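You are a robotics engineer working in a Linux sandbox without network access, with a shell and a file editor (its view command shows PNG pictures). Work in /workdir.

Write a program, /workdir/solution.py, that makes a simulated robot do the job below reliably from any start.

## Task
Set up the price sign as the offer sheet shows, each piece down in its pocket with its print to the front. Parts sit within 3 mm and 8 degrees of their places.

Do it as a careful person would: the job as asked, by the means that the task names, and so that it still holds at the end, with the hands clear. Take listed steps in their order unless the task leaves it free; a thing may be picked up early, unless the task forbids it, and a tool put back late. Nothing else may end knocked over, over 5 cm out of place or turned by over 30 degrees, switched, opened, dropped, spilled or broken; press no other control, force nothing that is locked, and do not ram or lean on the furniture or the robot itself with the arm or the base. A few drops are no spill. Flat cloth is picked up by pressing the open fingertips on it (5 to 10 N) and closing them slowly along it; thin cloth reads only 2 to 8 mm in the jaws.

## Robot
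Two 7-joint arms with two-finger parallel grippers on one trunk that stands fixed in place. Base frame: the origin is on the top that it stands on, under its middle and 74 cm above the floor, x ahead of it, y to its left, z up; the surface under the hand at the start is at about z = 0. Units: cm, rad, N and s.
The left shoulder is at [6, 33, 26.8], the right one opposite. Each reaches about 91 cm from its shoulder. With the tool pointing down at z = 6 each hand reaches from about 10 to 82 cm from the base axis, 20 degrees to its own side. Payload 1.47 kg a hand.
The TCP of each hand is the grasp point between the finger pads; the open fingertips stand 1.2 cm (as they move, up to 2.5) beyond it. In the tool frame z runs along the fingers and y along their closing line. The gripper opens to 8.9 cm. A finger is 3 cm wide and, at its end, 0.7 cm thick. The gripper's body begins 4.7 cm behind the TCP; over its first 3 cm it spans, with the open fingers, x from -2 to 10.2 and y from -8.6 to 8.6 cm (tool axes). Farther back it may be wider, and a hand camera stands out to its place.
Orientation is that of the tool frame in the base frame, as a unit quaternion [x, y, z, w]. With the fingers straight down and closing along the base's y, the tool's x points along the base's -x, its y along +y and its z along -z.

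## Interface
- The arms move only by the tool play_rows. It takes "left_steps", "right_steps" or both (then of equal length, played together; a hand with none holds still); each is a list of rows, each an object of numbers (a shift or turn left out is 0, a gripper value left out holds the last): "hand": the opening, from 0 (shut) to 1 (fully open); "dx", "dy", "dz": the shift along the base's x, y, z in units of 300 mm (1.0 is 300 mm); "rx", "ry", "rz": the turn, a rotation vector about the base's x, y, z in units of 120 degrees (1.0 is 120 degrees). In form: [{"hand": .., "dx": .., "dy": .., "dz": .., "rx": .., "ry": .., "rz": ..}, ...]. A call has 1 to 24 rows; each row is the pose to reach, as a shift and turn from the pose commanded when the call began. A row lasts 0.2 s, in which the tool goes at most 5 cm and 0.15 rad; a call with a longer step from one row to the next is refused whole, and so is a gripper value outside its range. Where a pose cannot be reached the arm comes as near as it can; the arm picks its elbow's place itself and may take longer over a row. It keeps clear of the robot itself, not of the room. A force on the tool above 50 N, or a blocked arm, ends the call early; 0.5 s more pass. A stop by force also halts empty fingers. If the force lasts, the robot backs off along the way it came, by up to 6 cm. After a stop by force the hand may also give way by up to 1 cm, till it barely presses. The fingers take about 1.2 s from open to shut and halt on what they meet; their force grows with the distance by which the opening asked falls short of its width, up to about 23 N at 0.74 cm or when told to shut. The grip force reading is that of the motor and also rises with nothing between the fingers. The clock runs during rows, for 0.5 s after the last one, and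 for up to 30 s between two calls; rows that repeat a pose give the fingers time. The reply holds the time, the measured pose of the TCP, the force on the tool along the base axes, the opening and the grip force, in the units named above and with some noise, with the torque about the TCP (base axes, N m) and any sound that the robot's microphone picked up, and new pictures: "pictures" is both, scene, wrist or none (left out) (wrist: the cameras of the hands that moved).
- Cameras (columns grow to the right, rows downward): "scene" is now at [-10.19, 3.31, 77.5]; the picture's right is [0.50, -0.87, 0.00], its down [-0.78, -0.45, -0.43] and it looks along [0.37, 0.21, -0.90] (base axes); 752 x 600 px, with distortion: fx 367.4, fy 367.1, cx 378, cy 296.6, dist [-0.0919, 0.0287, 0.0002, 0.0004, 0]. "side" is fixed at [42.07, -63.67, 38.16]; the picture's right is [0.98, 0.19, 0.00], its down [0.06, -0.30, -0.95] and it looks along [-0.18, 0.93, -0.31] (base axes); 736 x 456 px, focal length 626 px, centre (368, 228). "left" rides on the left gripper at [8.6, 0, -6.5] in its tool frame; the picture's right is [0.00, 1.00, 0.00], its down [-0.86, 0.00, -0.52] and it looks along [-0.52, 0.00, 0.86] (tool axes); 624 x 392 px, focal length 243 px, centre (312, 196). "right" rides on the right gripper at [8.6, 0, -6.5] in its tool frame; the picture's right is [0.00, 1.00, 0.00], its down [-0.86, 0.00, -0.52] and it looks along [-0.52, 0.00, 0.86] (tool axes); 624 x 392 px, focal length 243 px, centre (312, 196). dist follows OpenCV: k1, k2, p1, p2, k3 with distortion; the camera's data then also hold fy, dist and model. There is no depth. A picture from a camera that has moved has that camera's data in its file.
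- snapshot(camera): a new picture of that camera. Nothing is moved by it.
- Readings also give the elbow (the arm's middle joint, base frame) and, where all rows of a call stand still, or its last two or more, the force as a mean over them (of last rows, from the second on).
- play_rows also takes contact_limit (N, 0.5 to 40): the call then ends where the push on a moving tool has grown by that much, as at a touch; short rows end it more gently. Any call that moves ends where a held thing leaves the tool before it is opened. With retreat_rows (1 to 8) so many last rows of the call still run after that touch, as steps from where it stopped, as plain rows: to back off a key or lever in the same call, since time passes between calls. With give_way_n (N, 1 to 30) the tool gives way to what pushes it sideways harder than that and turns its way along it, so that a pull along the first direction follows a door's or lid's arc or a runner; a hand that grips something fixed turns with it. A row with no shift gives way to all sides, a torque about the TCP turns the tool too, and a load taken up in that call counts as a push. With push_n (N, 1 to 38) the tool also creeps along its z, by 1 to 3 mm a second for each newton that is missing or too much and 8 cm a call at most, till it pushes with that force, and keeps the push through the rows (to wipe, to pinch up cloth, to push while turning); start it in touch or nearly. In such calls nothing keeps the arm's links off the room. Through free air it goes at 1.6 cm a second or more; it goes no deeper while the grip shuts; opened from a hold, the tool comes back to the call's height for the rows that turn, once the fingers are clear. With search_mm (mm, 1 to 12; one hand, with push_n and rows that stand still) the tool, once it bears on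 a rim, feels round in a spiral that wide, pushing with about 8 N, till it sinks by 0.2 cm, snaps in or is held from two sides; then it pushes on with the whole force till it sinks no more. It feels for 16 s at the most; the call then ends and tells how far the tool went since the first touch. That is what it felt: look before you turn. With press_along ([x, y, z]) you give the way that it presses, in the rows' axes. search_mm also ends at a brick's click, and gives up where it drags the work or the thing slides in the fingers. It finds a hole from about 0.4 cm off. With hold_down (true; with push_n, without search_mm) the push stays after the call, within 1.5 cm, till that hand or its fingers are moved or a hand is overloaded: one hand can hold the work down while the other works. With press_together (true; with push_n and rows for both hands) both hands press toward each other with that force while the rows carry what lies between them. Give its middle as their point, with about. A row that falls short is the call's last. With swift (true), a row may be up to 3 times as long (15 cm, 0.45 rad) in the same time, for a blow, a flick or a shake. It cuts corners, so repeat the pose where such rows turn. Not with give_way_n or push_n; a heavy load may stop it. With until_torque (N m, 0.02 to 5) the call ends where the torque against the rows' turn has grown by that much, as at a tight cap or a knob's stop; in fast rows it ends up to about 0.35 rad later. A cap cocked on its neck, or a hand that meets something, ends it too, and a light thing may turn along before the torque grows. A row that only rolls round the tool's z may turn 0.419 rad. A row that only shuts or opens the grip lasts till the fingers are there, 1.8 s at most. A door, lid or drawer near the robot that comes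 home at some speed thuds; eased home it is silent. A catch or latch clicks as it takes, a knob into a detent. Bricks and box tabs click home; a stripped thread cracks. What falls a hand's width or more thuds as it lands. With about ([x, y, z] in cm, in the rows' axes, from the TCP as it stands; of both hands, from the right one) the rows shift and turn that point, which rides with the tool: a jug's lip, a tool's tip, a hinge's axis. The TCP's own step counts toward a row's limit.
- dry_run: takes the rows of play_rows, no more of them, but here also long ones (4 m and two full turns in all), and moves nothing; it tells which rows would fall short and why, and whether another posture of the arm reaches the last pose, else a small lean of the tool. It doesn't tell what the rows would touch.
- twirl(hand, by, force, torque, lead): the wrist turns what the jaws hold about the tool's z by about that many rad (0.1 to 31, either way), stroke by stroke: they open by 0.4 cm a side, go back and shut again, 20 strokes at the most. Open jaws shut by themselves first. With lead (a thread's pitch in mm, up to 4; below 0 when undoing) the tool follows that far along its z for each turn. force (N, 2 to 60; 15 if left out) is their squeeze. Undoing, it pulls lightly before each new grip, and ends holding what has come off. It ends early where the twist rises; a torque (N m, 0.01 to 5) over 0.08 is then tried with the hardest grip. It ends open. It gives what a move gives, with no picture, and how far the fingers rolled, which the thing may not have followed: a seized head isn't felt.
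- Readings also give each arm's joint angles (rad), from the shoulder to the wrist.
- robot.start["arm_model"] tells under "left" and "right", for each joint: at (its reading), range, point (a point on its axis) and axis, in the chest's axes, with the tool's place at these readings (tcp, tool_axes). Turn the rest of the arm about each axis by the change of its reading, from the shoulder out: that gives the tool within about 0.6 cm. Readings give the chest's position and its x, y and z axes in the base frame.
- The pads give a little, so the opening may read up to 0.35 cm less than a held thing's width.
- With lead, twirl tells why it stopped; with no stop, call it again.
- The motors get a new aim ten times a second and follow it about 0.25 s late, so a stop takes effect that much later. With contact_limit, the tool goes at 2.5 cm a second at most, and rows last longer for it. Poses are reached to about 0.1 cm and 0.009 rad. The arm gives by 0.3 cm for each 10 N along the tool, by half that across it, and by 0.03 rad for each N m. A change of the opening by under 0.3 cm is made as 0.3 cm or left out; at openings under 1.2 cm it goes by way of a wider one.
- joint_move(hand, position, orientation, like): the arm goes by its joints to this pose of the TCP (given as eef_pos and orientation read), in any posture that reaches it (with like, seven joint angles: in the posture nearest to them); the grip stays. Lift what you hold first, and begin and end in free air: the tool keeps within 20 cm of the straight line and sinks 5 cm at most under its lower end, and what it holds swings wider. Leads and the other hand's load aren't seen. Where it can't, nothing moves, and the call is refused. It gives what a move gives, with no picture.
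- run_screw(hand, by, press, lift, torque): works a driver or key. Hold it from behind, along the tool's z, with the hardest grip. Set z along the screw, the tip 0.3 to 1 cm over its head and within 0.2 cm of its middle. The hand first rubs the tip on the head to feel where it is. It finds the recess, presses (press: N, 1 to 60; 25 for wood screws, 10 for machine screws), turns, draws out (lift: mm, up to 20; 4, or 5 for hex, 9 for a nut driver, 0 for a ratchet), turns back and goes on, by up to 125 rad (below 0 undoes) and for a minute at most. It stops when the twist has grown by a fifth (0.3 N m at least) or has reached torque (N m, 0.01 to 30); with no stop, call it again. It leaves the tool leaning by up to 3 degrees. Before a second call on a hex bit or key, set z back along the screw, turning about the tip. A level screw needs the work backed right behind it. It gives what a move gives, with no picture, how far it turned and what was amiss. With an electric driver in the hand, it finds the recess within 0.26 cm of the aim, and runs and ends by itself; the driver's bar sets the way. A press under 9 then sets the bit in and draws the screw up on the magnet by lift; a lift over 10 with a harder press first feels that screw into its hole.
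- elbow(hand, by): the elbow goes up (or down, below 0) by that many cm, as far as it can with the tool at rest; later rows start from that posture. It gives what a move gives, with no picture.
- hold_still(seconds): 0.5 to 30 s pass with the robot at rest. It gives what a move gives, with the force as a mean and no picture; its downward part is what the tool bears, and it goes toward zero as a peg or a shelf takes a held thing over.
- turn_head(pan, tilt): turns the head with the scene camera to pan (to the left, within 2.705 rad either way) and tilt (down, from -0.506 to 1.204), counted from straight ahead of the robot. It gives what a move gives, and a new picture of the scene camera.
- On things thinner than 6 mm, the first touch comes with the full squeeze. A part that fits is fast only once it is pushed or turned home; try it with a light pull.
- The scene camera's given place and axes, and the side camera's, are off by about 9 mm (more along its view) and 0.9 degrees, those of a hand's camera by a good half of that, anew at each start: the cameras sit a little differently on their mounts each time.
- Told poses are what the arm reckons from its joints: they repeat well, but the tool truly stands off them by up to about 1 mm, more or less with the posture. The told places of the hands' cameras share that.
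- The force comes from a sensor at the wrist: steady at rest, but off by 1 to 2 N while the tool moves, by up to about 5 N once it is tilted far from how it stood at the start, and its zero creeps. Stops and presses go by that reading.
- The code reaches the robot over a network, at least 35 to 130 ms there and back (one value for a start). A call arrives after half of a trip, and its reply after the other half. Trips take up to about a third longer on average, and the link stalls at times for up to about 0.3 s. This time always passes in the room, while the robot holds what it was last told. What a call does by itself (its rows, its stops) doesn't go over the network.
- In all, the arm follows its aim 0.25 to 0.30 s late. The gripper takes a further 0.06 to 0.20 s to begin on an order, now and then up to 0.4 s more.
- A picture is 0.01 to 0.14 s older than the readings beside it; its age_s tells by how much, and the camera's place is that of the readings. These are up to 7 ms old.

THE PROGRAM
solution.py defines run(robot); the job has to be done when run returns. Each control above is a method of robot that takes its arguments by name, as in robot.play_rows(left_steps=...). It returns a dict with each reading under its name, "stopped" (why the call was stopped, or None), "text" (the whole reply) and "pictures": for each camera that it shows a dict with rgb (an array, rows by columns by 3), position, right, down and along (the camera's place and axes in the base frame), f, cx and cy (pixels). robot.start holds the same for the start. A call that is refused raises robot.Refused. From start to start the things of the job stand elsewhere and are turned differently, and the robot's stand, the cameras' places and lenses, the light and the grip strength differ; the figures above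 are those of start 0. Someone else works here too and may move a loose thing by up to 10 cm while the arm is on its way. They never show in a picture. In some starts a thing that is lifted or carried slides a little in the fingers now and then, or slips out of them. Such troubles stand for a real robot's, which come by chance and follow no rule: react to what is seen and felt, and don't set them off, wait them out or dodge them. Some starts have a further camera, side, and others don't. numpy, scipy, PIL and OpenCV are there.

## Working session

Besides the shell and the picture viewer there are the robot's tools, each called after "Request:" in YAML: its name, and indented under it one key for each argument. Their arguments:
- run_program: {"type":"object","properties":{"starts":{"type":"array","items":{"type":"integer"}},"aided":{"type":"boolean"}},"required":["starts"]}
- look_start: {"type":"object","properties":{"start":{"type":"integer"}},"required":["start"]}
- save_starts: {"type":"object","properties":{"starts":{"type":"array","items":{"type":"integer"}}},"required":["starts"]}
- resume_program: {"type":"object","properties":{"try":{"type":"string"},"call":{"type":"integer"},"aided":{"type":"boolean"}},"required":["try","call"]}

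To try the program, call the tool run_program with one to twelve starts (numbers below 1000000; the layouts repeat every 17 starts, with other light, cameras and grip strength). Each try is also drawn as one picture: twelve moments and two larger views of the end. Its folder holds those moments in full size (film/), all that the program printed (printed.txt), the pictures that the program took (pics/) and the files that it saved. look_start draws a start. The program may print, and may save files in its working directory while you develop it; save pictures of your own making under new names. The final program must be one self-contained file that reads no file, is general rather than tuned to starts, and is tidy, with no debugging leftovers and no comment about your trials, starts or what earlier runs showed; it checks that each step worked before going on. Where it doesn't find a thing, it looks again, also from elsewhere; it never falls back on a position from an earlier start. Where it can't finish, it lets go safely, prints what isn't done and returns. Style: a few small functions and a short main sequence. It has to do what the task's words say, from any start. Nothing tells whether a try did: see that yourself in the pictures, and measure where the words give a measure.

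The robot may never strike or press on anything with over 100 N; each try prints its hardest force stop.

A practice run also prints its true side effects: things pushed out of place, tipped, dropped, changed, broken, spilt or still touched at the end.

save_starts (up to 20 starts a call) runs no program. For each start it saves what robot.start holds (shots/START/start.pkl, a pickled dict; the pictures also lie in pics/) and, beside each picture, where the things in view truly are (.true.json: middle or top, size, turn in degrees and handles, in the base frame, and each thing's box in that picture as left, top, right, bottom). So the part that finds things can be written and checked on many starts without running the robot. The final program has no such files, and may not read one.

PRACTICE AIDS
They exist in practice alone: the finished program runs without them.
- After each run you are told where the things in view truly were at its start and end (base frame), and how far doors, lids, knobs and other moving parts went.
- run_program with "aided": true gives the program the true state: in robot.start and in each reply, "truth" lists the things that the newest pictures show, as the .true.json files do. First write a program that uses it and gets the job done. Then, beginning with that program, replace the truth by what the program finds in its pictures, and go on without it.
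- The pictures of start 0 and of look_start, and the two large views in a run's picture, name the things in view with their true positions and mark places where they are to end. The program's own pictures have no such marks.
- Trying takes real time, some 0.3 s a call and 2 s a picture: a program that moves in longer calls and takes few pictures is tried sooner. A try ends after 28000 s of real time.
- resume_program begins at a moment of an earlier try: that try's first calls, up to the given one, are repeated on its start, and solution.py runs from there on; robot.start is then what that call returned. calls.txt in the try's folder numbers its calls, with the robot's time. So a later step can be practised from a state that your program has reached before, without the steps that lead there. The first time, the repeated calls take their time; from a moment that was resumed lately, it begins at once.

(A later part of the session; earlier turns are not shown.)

```bash
cd /workdir && cat build.sh && cat src/a_geometry.py src/b_arm.py
```

```text
#!/bin/bash
cd /workdir; if [ "$1" = dev ]; then cat src/[a-y]*.py src/z_dev.py > solution.py; else cat src/[a-y]*.py > solution.py; fi; python3 -m py_compile solution.py && wc -l solution.py
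"""Set up the price sign as the offer sheet shows.

The hand cameras survey the table and read the sheet and the pieces; each piece is then carried to its
pocket, by way of the table if it has to be stood up or gripped anew. Lengths are in cm, angles in rad.
"""
import functools
import itertools
from dataclasses import dataclass, field, replace

import cv2
import numpy as np
from scipy import ndimage
from scipy.optimize import linear_sum_assignment
from scipy.spatial.transform import Rotation

X, Y, Z = np.eye(3)
CORNERS = np.array(list(itertools.product((-.5, .5), repeat=3)))
EDGES = np.array([pair for pair in itertools.combinations(CORNERS, 2) if (pair[0] != pair[1]).sum() == 1])


class Trouble(Exception):
    """A step did not work."""


# ---------------------------------------------------------------- geometry

def turn(vector):
    return cv2.Rodrigues(np.asarray(vector, float))[0]


def rotvec(matrix):
    return Rotation.from_matrix(matrix).as_rotvec()


def length(vectors):
    return np.linalg.norm(vectors, axis=-1)


@dataclass(eq=False)
class Box:
    """A pose with a size; without a size it is just a pose."""
    p: np.ndarray = (0, 0, 0)
    R: np.ndarray = field(default_factory=lambda: np.eye(3))
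    size: np.ndarray = (0, 0, 0)

    def __post_init__(self):
        self.p, self.size = np.array(self.p, float), np.array(self.size, float)

    def __matmul__(self, other):
        return replace(other, p=self.out(other.p), R=self.R @ other.R)

    def out(self, points):
        return points @ self.R.T + self.p

    def into(self, points):
        return (points - self.p) @ self.R

    def inverse(self):
        return Box(-self.p @ self.R, self.R.T)

    def shifted(self, by):
        return replace(self, p=self.p + by)

    def grown(self, by):
        return replace(self, size=self.size + 2 * by)

    def off(self, other):
        """The distance and the angle to another pose."""
        return length(self.p - other.p), length(rotvec(self.R @ other.R.T))

    def distance(self, points):
        """How far the points are from the box, negative inside."""
        d = abs(self.into(points)) - self.size / 2
        return length(d.clip(0)) + d.max(-1).clip(None, 0)

    def surface(self, step=1.0):
        axes = [np.linspace(-.5, .5, int(np.ceil(s / step)) + 1) for s in self.size]
        grid = np.stack(np.meshgrid(*axes), -1).reshape(-1, 3)
        return self.out(grid[abs(grid).max(1) > .499] * self.size)


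def clearance(points, boxes, enough=3.0):
    """The least distance from the points to the boxes, but no more than enough."""
    low, high = points.min(0), points.max(0)
    middle, radius = (low + high) / 2, length(high - low) / 2
    gaps = abs(np.einsum("bi,bij->bj", middle - [b.p for b in boxes], [b.R for b in boxes])) - [b.size / 2 for b in boxes]
    near = np.flatnonzero(length(gaps.clip(0)) < radius + enough)
    return min([enough] + [boxes[i].distance(points).min() for i in near])


def hidden(eye, points, boxes):
    """Which points lie in or behind a box, as seen from the eye."""
    rays, covered = points - eye, np.zeros(len(points), bool)
    if not len(points) or not boxes:
        return covered
    middle, centres = rays.mean(0), np.array([b.p for b in boxes]) - eye
    miss = length(centres - np.outer((centres @ middle / (middle @ middle)).clip(0, 1), middle))
    for i in np.flatnonzero(miss < length([b.size for b in boxes]) / 2 + length(rays - middle).max()):
        origin, half, along = boxes[i].into(eye)[:, None], boxes[i].size[:, None] / 2 - .02, (rays @ boxes[i].R).T + 1e-9
        a, b = (-half - origin) / along, (half - origin) / along
        covered |= np.minimum(a, b).max(0).clip(0) < np.maximum(a, b).min(0).clip(None, 1)
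    return covered


# Pieces, stand and sheet share their axes: x to the reader's right, y away from the reader, z up.
THICK, HIGH = 1.4, 4.8
HEADER, PLATE, DIGIT = 17.0, 9.0, 3.2
TIERS = [Box((0, y, top / 2), size=(25, deep, top)) for y, deep, top in ((-4.1, 5, 1.6), (.9, 5, 5.8), (5, 3.2, 10))]
RIMS = [Box((0, y, z), size=(wide, 2.2, 1)) for y, z, wide in ((-5, 2.1, 24.2), (0, 6.3, 24.2), (5, 10.5, 18.2))]
POCKETS = [Box((x, y, floor + HIGH / 2), size=(long, THICK, HIGH)) for y, floor in ((-5, 1.6), (0, 5.8))
           for x, long in ((-7.05, PLATE), (.3, DIGIT), (5.53, DIGIT), (9.72, DIGIT))]
POCKETS += [Box((0, 5, 10 + HIGH / 2), size=(HEADER, THICK, HIGH))]
SHEET = [Box((0, -2.9, 13.25), turn(X * -.468), (42, .4, 29.7)), Box((0, 6.7, 13.25), turn(X * .22), (42, .4, 27)),
         Box((0, 0, .2), size=(42, 19.3, .4))]
TABLE = Box((30, 0, -10), size=(300, 300, 20))
POST = [Box((0, 0, 4.8), turn(Z * a), (9.2, 3.8, 9.6)) for a in np.arange(4) * np.pi / 4]
POST += [Box((-2, 0, 10.8), size=(19.5, 5.2, 2.8)), Box((-8, 0, 44), turn(Y * -.25), (4, 4, 68))]


# ---------------------------------------------------------------- the arms

WIDE = 8.89
PARKED = np.array([-1.5, -.7, 0, 2.3, 0, 1.5, 0])  # joint angles: folded up and turned outward
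CAMERA = Box((8.6, 0, -6.5), turn(Y * -.542) @ turn(Z * np.pi / 2))
HAND = [Box((0, 0, -6.3), size=(5, 11.4, 3.2)), Box((0, 0, -11.5), size=(7, 10.6, 7.2)),
        Box((-4.2, 0, -10.2), size=(2.4, 2.8, 4.4)), Box((9.4, 0, -8.4), size=(3.4, 3.2, 3.8)),
        Box((6, 0, -10.5), turn(Y * -.6), (5.4, 1.4, 1.4))]


def tool_axes(heading, lean=0.0):
    """Fingers down, the hand camera looking along heading, the fingers leant that way by lean."""
    return turn(Z * heading) @ turn(Y * -lean) @ np.diag([-1., 1, -1])


def fingertip(opening):
    """How far the fingertips stand beyond the TCP."""
    return np.sqrt(5.5 ** 2 - (opening / 2 - .9) ** 2) - 3.02


def fingers(opening):
    boxes = []
    for side in (-1, 1):
        tip = np.array([0, side * opening / 2, fingertip(opening)])
        boxes += [Box(tip + (0, side * .35, -.45), size=(3, .7, .9)), Box(tip + (0, side * .7, -2.65), size=(3.1, 1.4, 3.7)),
                  Box(tip + (0, side * 2.9, -6.35), turn(X * side * -.68), (2.6, 4.8, 1.4))]
    return boxes


@functools.cache
def hand_points(opening):
    return np.vstack([box.surface(.8) for box in fingers(opening)] + [box.surface(1.6) for box in HAND])


class Arm:
    """One arm: its kinematics, its last readings and its moves."""

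    def __init__(self, robot, name):
        self.robot, self.name, self.reading = robot, name, robot.start
        model = robot.start["arm_model"][name]
        chest = Box(robot.start["chest position"], np.array(robot.start["chest axes"]).T)
        self.at, self.points = np.array(model["at"]), chest.out(np.array(model["point"]))
        self.axes = np.array(model["axis"]) @ chest.R.T
        self.low, self.high = np.array(model["range"]).T + [[.06], [-.06]]
        self.home = chest @ Box(model["tcp"], turn(rotvec(np.array(model["tool_axes"]).T)))
        self.base, self.side = self.points[0] * (1, 1, 0), np.sign(self.points[0, 1])
        self.column = [Box(self.base + Z * 16, turn(Z * a), (11, 4.6, 32)) for a in np.arange(4) * np.pi / 4]
        self.column += [Box(self.base + (-2, 0, 1), size=(17, 12.6, 2))]
        self.mount = np.zeros(6)  # how its camera's true shift and turn differ from the told ones
        self.table_colour = None

    def read(self, key):
        return np.array(self.reading[f"{self.name}_{key}"], float)

    @property
    def pose(self):
        return Box(self.read("eef_pos"), Rotation.from_quat(self.read("orientation")).as_matrix())

    @property
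    def joints(self):
        return self.read("joint angles")

    @property
    def opening(self):
        return round(float(self.read("grip_width")), 1)

    def forward(self, q):
        """The tool's pose, and a point and the axis of each joint."""
        R, t, points, axes = np.eye(3), np.zeros(3), [], []
        for point, axis, angle in zip(self.points, self.axes, q - self.at):
            points.append(R @ point + t)
            axes.append(R @ axis)
            R = R @ turn(axis * angle)
            t = points[-1] - R @ point
        return Box(R @ self.home.p + t, R @ self.home.R), np.array(points), np.array(axes)

    def solve(self, goal, q, free_wrist=False):
        """The joint angles near q that reach the goal, or None."""
        for step in range(25):
            tool, points, axes = self.forward(q)
            error = np.r_[goal.p - tool.p, 20 * cv2.Rodrigues(goal.R @ tool.R.T)[0].ravel()]
            if length(error) < .05:
                return q
            J = np.vstack([np.cross(axes, tool.p - points).T, 20 * axes.T])
            for _ in range(2):
                d = J.T @ np.linalg.solve(J @ J.T + .3 * np.eye(6), error)
                J = J * ~((q <= self.low) & (d < 0) | (q >= self.high) & (d > 0))
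            q = q + d / max(1, abs(d).max() / .4)
            if free_wrist and step < 8:
                q[6] = (q[6] + np.pi) % (2 * np.pi) - np.pi
            q = q.clip(self.low, self.high)
        return None

    def postures(self, goal, boxes):
        """Joint angles that reach the goal with the links clear of the boxes, the plainest first."""
        away = goal.out(Z * -20) - self.base
        for swivel, wrist in ((0, 0), (.6, 0), (-.6, 0), (0, 1.5), (0, -1.5), (0, 2.8), (0, -2.8)):
            q = np.array([np.arctan2(away[1], away[0]) * self.axes[0, 2] - swivel, -.2, swivel, 2.3, wrist, np.cos(wrist), 0])
            tool, _, axes = self.forward(q)
            q[6] = np.arctan2(np.cross(tool.R[:, 0], goal.R[:, 0]) @ axes[6], tool.R[:, 0] @ goal.R[:, 0])
            q = self.solve(goal, q, free_wrist=True)
            if q is not None and self.link_room(q, boxes) > 0:
                yield q

    def skeleton(self, q):
        """The bends of the arm from the shoulder to the hand, and the axis that each link swings about."""
        tool, points, axes = self.forward(q)
        forearm = points[4] + axes[4] * ((points[3] - points[4]) @ axes[4])
        return [*points[1:4], forearm, points[4], tool.out(Z * -24.7), tool.out(Z * -17)], axes[[1, 3, 3, 3, 5, 5]]

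    def link_room(self, q, boxes):
        """How far the links stay from the boxes, and the wrist from the arm's own column and shoulder."""
        bends, _ = self.skeleton(q)
        links = np.vstack([np.linspace(a, b, n + 1)[1:] for a, b, n in zip(bends, bends[1:], (6, 1, 2, 7, 2, 2))])
        boxes = [box for box in boxes if box not in self.column]
        return min(clearance(links[1:-4], boxes, 9) - 6.5, clearance(links[-4:], boxes + self.column, 7) - 4.6,
                   length(links[-5:] - bends[0]).min() - 13)

    def boxes(self, q, opening):
        """The arm above its column and its hand, in boxes."""
        bends, axes = self.skeleton(q)
        boxes = [Box(bends[0], turn(self.axes[0] * q[0]), (12, 23, 12))]
        for a, b, axis, wide in zip(bends, bends[1:], axes, (13, 13, 13, 11, 11, 8)):
            along = (b - a) / length(b - a)
            across = np.cross(axis, along) / length(np.cross(axis, along))
            boxes.append(Box((a + b) / 2, np.c_[across, np.cross(along, across), along], (9, wide, length(b - a) + 8)))
        tool = self.forward(q)[0]
        return boxes + [tool @ box for box in HAND + fingers(opening)]

    def call(self, control, **arguments):
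        """Run a control; raises Trouble if it is refused, else returns why it was stopped, or None."""
        try:
            self.reading = getattr(self.robot, control)(**arguments)
        except self.robot.Refused as refusal:
            raise Trouble(f"{control} was refused: {refusal}") from None
        return self.reading["stopped"]

    def rows(self, poses):
        """The poses as rows, counted from where the tool stands."""
        here, rows, spin = self.pose, [], np.zeros(3)
        for pose in poses:
            short = rotvec(pose.R @ here.R.T)
            spin = min(short, short * (1 - 2 * np.pi / max(length(short), 1e-6)), key=lambda v: length(v - spin))
            values = np.r_[(pose.p - here.p) / 30, spin / np.radians(120)]
            rows.append(dict(zip(("dx", "dy", "dz", "rx", "ry", "rz"), values.tolist())))
        return {f"{self.name}_steps": rows}

    def reaches(self, path):
        return "fall short" not in self.robot.dry_run(**self.rows(path))["text"]

    def follow(self, path, step=3.0, **options):
        """Move straight through the poses; returns why the move was stopped, or None."""
        poses = subdivide([self.pose, *path], step, .13)
        for first in range(0, len(poses), 24):
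            stopped = self.call("play_rows", **self.rows(poses[first:first + 24]), **options)
            if stopped:
                return stopped
        return None

    def grip(self, opening):
        self.call("play_rows", **{f"{self.name}_steps": [{"hand": opening / WIDE}]})

    def swing(self, q, goal=None, halvings=2):
        """Move by the joints to q, in shorter stretches if that is refused; tells whether it was allowed."""
        goal = goal or self.forward(q)[0]
        try:
            stopped = self.call("joint_move", hand=self.name, position=goal.p.tolist(), like=q.tolist(),
                                orientation=Rotation.from_matrix(goal.R).as_quat().tolist())
        except Trouble:
            return halvings > 0 and self.swing((self.joints + q) / 2, None, halvings - 1) and self.swing(q, goal, halvings - 1)
        if stopped:
            raise Trouble(f"the {self.name} arm was stopped on its way: {stopped}")
        return True

    def travel(self, goal, q, boxes):
        """Take the empty hand to the goal and the posture q, if need be by way of raised postures."""
        hand, boxes = hand_points(self.opening), boxes + [TABLE.shifted(Z * HIGH)]

        def room(step):
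            return min(self.link_room(step, boxes) + 1, clearance(self.forward(step)[0].out(hand), boxes) - .8)

        for shares in ((), (.5,), (0,), (1,), (0, 1)):
            here, least = self.joints, min(0, room(self.joints) - .1)
            ways = [np.r_[way[0] + .7 * way[2], -.5, 0, 2.1, way[4:]] for way in (here + (q - here) * s for s in shares)]
            steps = [step for a, b in zip([here] + ways, ways + [q]) for step in np.linspace(a, b, int(abs(b - a).max() / .08) + 2)]
            if all(room(step) > least * (index < 4) for index, step in enumerate(steps)) and all(map(self.swing, ways)):
                if self.swing(q, goal):
                    return True
                if abs(self.joints - q).max() < .5:
                    break
        return False

    def can_follow(self, q, path, boxes):
        """Whether the arm, starting from q, gets through the poses with its links clear and its wrist unwound."""
        for pose in subdivide(path, 5, .25):
            last, q = q, self.solve(pose, q)
            if q is None or abs(q[6]) > 2.9 or abs(q - last).max() > .8 or self.link_room(q, boxes) < 0:
                return False
        return True


def subdivide(path, step, angle):
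    """The poses after the first along the straight lines of the path, at most step and angle apart."""
    poses = []
    for a, b in zip(path, path[1:]):
        spin = rotvec(b.R @ a.R.T)
        count = int(max(length(b.p - a.p) / step, length(spin) / angle)) + 1
        poses += [Box(a.p + (b.p - a.p) * s, turn(spin * s) @ a.R) for s in np.arange(1, count + 1) / count]
    return poses
```

```bash
cd /workdir && cat src/c_vision.py
```

```text
# ---------------------------------------------------------------- finding things

WHITE, COLOURED, DARK, BARE = range(4)
TABLE_TINT = np.array([-.155, 0, .155])  # the logarithm of the light blue top's colour against white
LIKENESS = np.array([[1, 0, .3, 0], [0, 1, 0, 0], [.5, 0, 1, 0]])  # white may lie in shade, and dark may gleam
RESTING, LOOSE = np.diag([1, 1, 0, 0, 0, .3]), np.diag([1, 1, 1, .3, .3, .3])
NEAR = (.6, .4, .3, .3)  # how far from the expected outline each round of a fit looks for edges
MOUNT_ERROR = np.array([.4, .4, .4, .012, .012, .012])
CELL, GRID = .5, np.moveaxis(np.mgrid[-10:76:.5, -70:70:.5, .25:15:.5], 0, -1).astype(np.float32)
STANCES = [np.eye(3), turn(Y * np.pi / 2), turn(X * np.pi / 2)]  # upright, on end and flat


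@dataclass(eq=False)
class Thing(Box):
    """A piece, or with a shape of several boxes the stand; freedom holds the ways that a fit may move it."""
    kind: int = WHITE
    freedom: np.ndarray = field(default_factory=lambda: RESTING)
    shape: list = None
    colour: np.ndarray = None
    glyph: np.ndarray = None

    def parts(self):
        return [self @ box for box in self.shape or [Box(size=self.size)]]


def ramp(values, low, high):
    return ((values - low) / (high - low)).clip(0, 1)


def parts_of(things):
    return [box for thing in things for box in thing.parts()]


class View:
    """A picture from a hand's camera; blinds are the boxes of the robot at that moment."""

    def __init__(self, arm, picture, blinds):
        self.arm, self.blinds = arm, blinds
        self.told = Box(picture["position"], turn(rotvec(np.c_[picture["right"], picture["down"], picture["along"]])))
        self.f, self.centre = picture["f"], np.array([picture["cx"], picture["cy"]]) - .5
        self.rgb = cv2.GaussianBlur(picture["rgb"].astype(np.float32), (0, 0), .7)

    def kinds(self):
        """For each pixel, how far it counts as white, coloured, dark or bare table."""
        tint, brightness = self.tint(cv2.GaussianBlur(self.rgb, (0, 0), .7))
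        solid = ramp(length(tint - TABLE_TINT), .06, .13)
        coloured = ramp(length(tint), .24, .34) * solid
        dark = ramp(-brightness, .6, .9) * (1 - coloured)
        light = 1 - coloured - dark
        return np.float32(np.dstack([light * solid, coloured, dark, light * (1 - solid)]))

    def tint(self, rgb):
        """The logarithms of the colour against white and of the brightness against the table."""
        ratio = np.log((rgb + 4) / (self.arm.table_colour + 4))
        return ratio - ratio.mean(-1, keepdims=True) + TABLE_TINT, ratio.mean(-1)

    @property
    def camera(self):
        return self.told @ Box(self.arm.mount[:3], turn(self.arm.mount[3:]))

    def project(self, points):
        seen = self.camera.into(points)
        return seen[..., :2] / seen[..., 2:].clip(.01) * self.f + self.centre

    def sees(self, points, boxes):
        inside = (abs(self.project(points) - self.centre) < self.centre - 5).all(1)
        inside[inside] = ~hidden(self.camera.p, points[inside], self.blinds + boxes)
        return inside

    def over_table(self, boxes):
        """The pixels that lie within the table's outline and show neither the robot nor the boxes."""
        bare = cv2.morphologyEx(np.uint8(self.kinds[..., BARE] > .5), cv2.MORPH_OPEN, np.ones((9, 9)))
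        _, labels, stats, _ = cv2.connectedComponentsWithStats(bare)
        mask, table = np.zeros(bare.shape, np.uint8), np.uint8(bare & (stats[labels, cv2.CC_STAT_AREA] > 3000))
        if table.any():
            cv2.fillConvexPoly(mask, cv2.convexHull(cv2.findNonZero(table)), 1)
        for box in self.blinds + boxes:
            points = box.grown(.3).surface(3)
            points = points[self.camera.into(points)[:, 2] > 1]
            if len(points) > 2:
                cv2.fillConvexPoly(mask, cv2.convexHull(np.int32(self.project(points))), 0)
        return mask

    def outline(self, thing, boxes, reach):
        """Look for the thing's outline within reach of where it should be.

        Gives its visible points, the pixels that each moves per cm, how many pixels farther out the edge is found,
        and how sure that edge is.
        """
        camera = self.camera
        points, normals = map(np.vstack, zip(*[silhouette(box, camera.p) for box in thing.parts()]))
        visible = self.sees(points + normals * .15, boxes)
        if thing.shape:
            visible &= ~hidden(camera.p, 3 * (points + normals * .15) - 2 * camera.p, thing.parts())
        points, normals = points[visible], normals[visible]
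        if not len(points):
            return points, normals, np.zeros(0), np.zeros(0)
        outward = (normals @ camera.R)[:, :2]
        gain = normals * (self.f / camera.into(points)[:, 2] / length(outward))[:, None]
        span = np.ceil(reach * np.median(length(gain))) + 3
        steps = np.arange(-span, span + .1, .5)
        line = self.project(points)[:, None] + steps[:, None] * (outward / length(outward)[:, None])[:, None]
        rgb, kinds = sample(self.rgb, line), sample(self.kinds, line)
        contrast = length(rgb - np.roll(rgb, 1, 1) + np.roll(rgb, -1, 1) - rgb)
        evidence = np.cumsum(kinds[..., thing.kind] - kinds[..., BARE], 1) / 2
        strength = contrast * np.exp(2 * (evidence - evidence.max(1, keepdims=True) + 2).clip(None, 0))
        each, best = np.arange(len(points)), strength[:, 4:-4].argmax(1) + 4
        before, peak, after = (contrast[each, best + k] for k in (-1, 0, 1))
        offset = steps[best] + ((after - before) / (2 * peak - before - after).clip(1e-3) / 4).clip(-.5, .5)
        sure = ramp(strength[each, best], 3, 7) * (kinds[each, best - 4] @ LIKENESS[thing.kind]) * (peak >= np.maximum(before, after) * .95)
        return points, gain, offset, sure


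def sample(image, pixels):
    if not len(pixels):
        return np.zeros(pixels.shape[:-1] + image.shape[2:])
    rows = np.float32(pixels).reshape(len(pixels), -1, 2)
    return cv2.remap(image, rows, None, cv2.INTER_LINEAR).reshape(pixels.shape[:-1] + image.shape[2:])


@functools.cache
def edge_points(size):
    """Points along a box's edges, each with its edge's direction and the signs of the two faces that meet there."""
    counts = [max(3, int(length((b - a) * size) / .6)) for a, b in EDGES]
    points = np.vstack([np.linspace(a, b, 2 * n + 1)[1::2] for (a, b), n in zip(EDGES, counts)]) * size
    return points, np.repeat(EDGES[:, 1] - EDGES[:, 0], counts, 0), np.repeat(EDGES.sum(1), counts, 0)


def silhouette(box, eye):
    """Points on the box's outline as seen from the eye, and the directions that lead out of it."""
    points, along, faces = edge_points(tuple(box.size))
    eye = box.into(eye)
    rim = (faces * eye > box.size / 2).sum(1) == 1
    normals = np.cross(points[rim] - eye, along[rim])
    normals *= (np.sign((normals * points[rim]).sum(1)) / length(normals))[:, None]
    return box.out(points[rim]), normals @ box.R.T


def fit(things, views, boxes, reaches=NEAR, arms=()):
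    """Move the things, and the cameras of the arms on their mounts, until the outlines agree with the views."""
    for reach in reaches:
        rows, offsets, weights = [], [], []
        for index, thing in enumerate(things):
            others = boxes + parts_of(other for other in things if other is not thing)
            for view in views:
                points, gain, offset, sure = view.outline(thing, others, reach)
                row, camera = np.zeros((len(points), len(things) + len(arms), 6)), view.camera
                row[:, index] = np.c_[gain, np.cross(points - thing.p, gain)] @ thing.freedom
                if view.arm in arms:
                    pull = gain @ camera.R
                    row[:, len(things) + arms.index(view.arm)] = -np.c_[pull, np.cross(camera.into(points), pull)] * MOUNT_ERROR
                rows.append(row)
                offsets.append(offset)
                weights.append(sure)
        J, offsets, weights = np.vstack(rows), np.concatenate(offsets), np.concatenate(weights)
        J = J.reshape(len(J), 6 * (len(things) + len(arms)))
        drift, step = np.concatenate([np.zeros(6 * len(things))] + [arm.mount / MOUNT_ERROR for arm in arms]), 0 * J.sum(0)
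        for tolerance in (4, 2, 1, .7):
            weighted = J.T * (weights / (1 + ((offsets - J @ step) / tolerance) ** 2) ** 2)
            step = np.linalg.solve(weighted @ J + 3 * np.eye(len(step)), weighted @ offsets - 3 * drift)
        steps = step.reshape(-1, 6)
        for thing, step in zip(things, steps):
            move = thing.freedom @ step
            thing.p, thing.R = thing.p + move[:3], turn(move[3:]) @ thing.R
        for arm, step in zip(arms, steps[len(things):]):
            arm.mount = arm.mount + step * MOUNT_ERROR


def support(thing, views, boxes):
    """The share of the thing's visible outline that the views bear out, and the number of its visible points."""
    _, gain, offset, sure = map(np.concatenate, zip(*[view.outline(thing, boxes, .3) for view in views]))
    agrees = ramp(sure, .1, .5) * ramp(-abs(offset) / (.6 + .12 * length(gain)), -1.5, -.75)
    return agrees.sum() / max(len(agrees), 1), len(agrees)


def table_colour(views):
    """The commonest colour that the views show over the middle of the table."""
    points = GRID[50:124:2, 60:220:2, 0].reshape(-1, 3)
    rgb = np.vstack([sample(view.rgb, view.project(points[view.sees(points, [])])) for view in views])
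    tint = np.log((rgb + 4) / (rgb + 4).mean(1, keepdims=True))
    return np.median(rgb[length(tint - np.median(tint, 0)) < .08], 0)


def tally(views, boxes):
    """For each cell of the grid, how many views show it as white, coloured, dark or bare table."""
    return sum(sample(view.kinds * view.over_table(boxes)[..., None], view.project(GRID)) for view in views)


def clusters(counts, kind):
    """The connected groups of cells that the views agree on as being of that kind, the largest first."""
    labels, _ = ndimage.label((counts[..., kind] > 1.9) & (counts[..., BARE] < .2 * counts[..., kind]))
    groups = [GRID[where] for where in ndimage.value_indices(labels, ignore_value=0).values()]
    return sorted(groups, key=len, reverse=True)


def settle(thing, seeds, counts, random):
    """The thing at the pose near the seeds that has the most of its kind just inside and the least just outside."""
    shape = thing.shape or [Box(size=thing.size)]
    spacing, radius = length(thing.size) / 12 + .5, length(thing.size) / 2
    inner, outer = (np.vstack([box.grown(by).surface(spacing) for box in shape]) for by in (-.25, .6))
    outer = outer[np.min([box.distance(outer) for box in shape], 0) > .5]
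    volume, free = counts[..., thing.kind] - counts[..., BARE], thing.freedom.diagonal() > 0
    places = np.where(free[:3], random.choice(seeds, 600), thing.p)
    spins = Rotation.from_rotvec(random.uniform(-np.pi, np.pi, (600, 3)) * free[3:]).as_matrix() @ thing.R
    for spread in (1.2, .9, .6, .4, .3, .2, .1):
        inside, outside = (ndimage.map_coordinates(
            volume, ((points @ spins.transpose(0, 2, 1) + places[:, None] - GRID[0, 0, 0]) / CELL).T, order=1,
            mode="nearest").mean(0) for points in (inner, outer))
        best = np.repeat(np.argsort(outside - inside)[:25], 8)
        noise = random.normal(0, spread, (len(best), 6)) * free * (np.arange(len(best)) % 8 > 0)[:, None]
        places, spins = places[best] + noise[:, :3], Rotation.from_rotvec(noise[:, 3:] / radius).as_matrix() @ spins[best]
    return replace(thing, p=places[0], R=spins[0])


def best_fit(guesses, views, boxes, reaches=NEAR):
    """Fit each guess to the views; gives the one that they bear out best and the share of it that they do."""
    results = []
    for guess in guesses:
        fit([guess], views, boxes, reaches)
        share, count = support(guess, views, boxes)
        results.append(((share - .5) * count, guess, share * min(1, count / 50)))
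    return max(results, key=lambda result: result[0])[1:]


def find_stand(views, boxes, arms, random):
    """The stand, or None; fitting it also tells how the cameras sit on their mounts."""
    counts = tally(views, boxes)
    for seeds in clusters(counts, DARK)[:3]:
        stand = settle(Thing(size=(25, 13.2, 11), kind=DARK, shape=TIERS + RIMS), seeds, counts, random)
        stand, _ = best_fit([stand, replace(stand, R=turn(Z * np.pi) @ stand.R)], views, boxes)
        mounts = [arm.mount for arm in arms]
        fit([stand], views, boxes, (1.2, 1, .8, .6, .4, .3), arms)
        if support(stand, views, boxes)[0] > .5:
            return stand
        for arm, mount in zip(arms, mounts):
            arm.mount = mount
    return None


def guess_piece(kind, seeds, counts, views, boxes, random):
    """The piece that best explains the seeds: at rest on the table or, failing that, in any pose."""
    sizes = [np.array([long, THICK, HIGH]) for long in ((DIGIT,) if kind == WHITE else (PLATE, HEADER))]
    resting = [settle(Thing(Z * abs(R @ size) / 2, R, size, kind), seeds, counts, random) for size in sizes for R in STANCES]
    piece, share = best_fit(resting, views, boxes)
    if share < .7:
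        loose = [settle(Thing(size=size, kind=kind, freedom=LOOSE), seeds, counts, random) for size in sizes * 3]
        other, other_share = best_fit(loose, views, boxes)
        if other_share > share + .12:
            return other, other_share
    return piece, share


def find_pieces(views, stand, boxes, random):
    """All the pieces in the views: first those in the pockets, then the others."""
    counts, pieces = tally(views, boxes), []
    boxes = boxes + stand.parts()
    for pocket in POCKETS:
        kind = WHITE if pocket.size[0] == DIGIT else COLOURED
        piece, share = best_fit([stand @ Thing(pocket.p, pocket.R, pocket.size, kind, LOOSE)], views, boxes + pieces)
        if share > .5:
            pieces.append(piece)
    for kind in (COLOURED, WHITE):
        for seeds in clusters(counts, kind):
            tried = []
            while len(tried) < 3:
                seeds = seeds[np.min([box.distance(seeds) for box in boxes + [p.grown(.8) for p in pieces + tried]], 0) > 0]
                if len(seeds) < 15:
                    break
                piece, share = guess_piece(kind, seeds, counts, views, boxes + pieces, random)
                apart = clearance(piece.grown(-.5).surface(), boxes + pieces) > 0
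                (pieces if share > .55 and apart else tried).append(piece)
    return pieces
```

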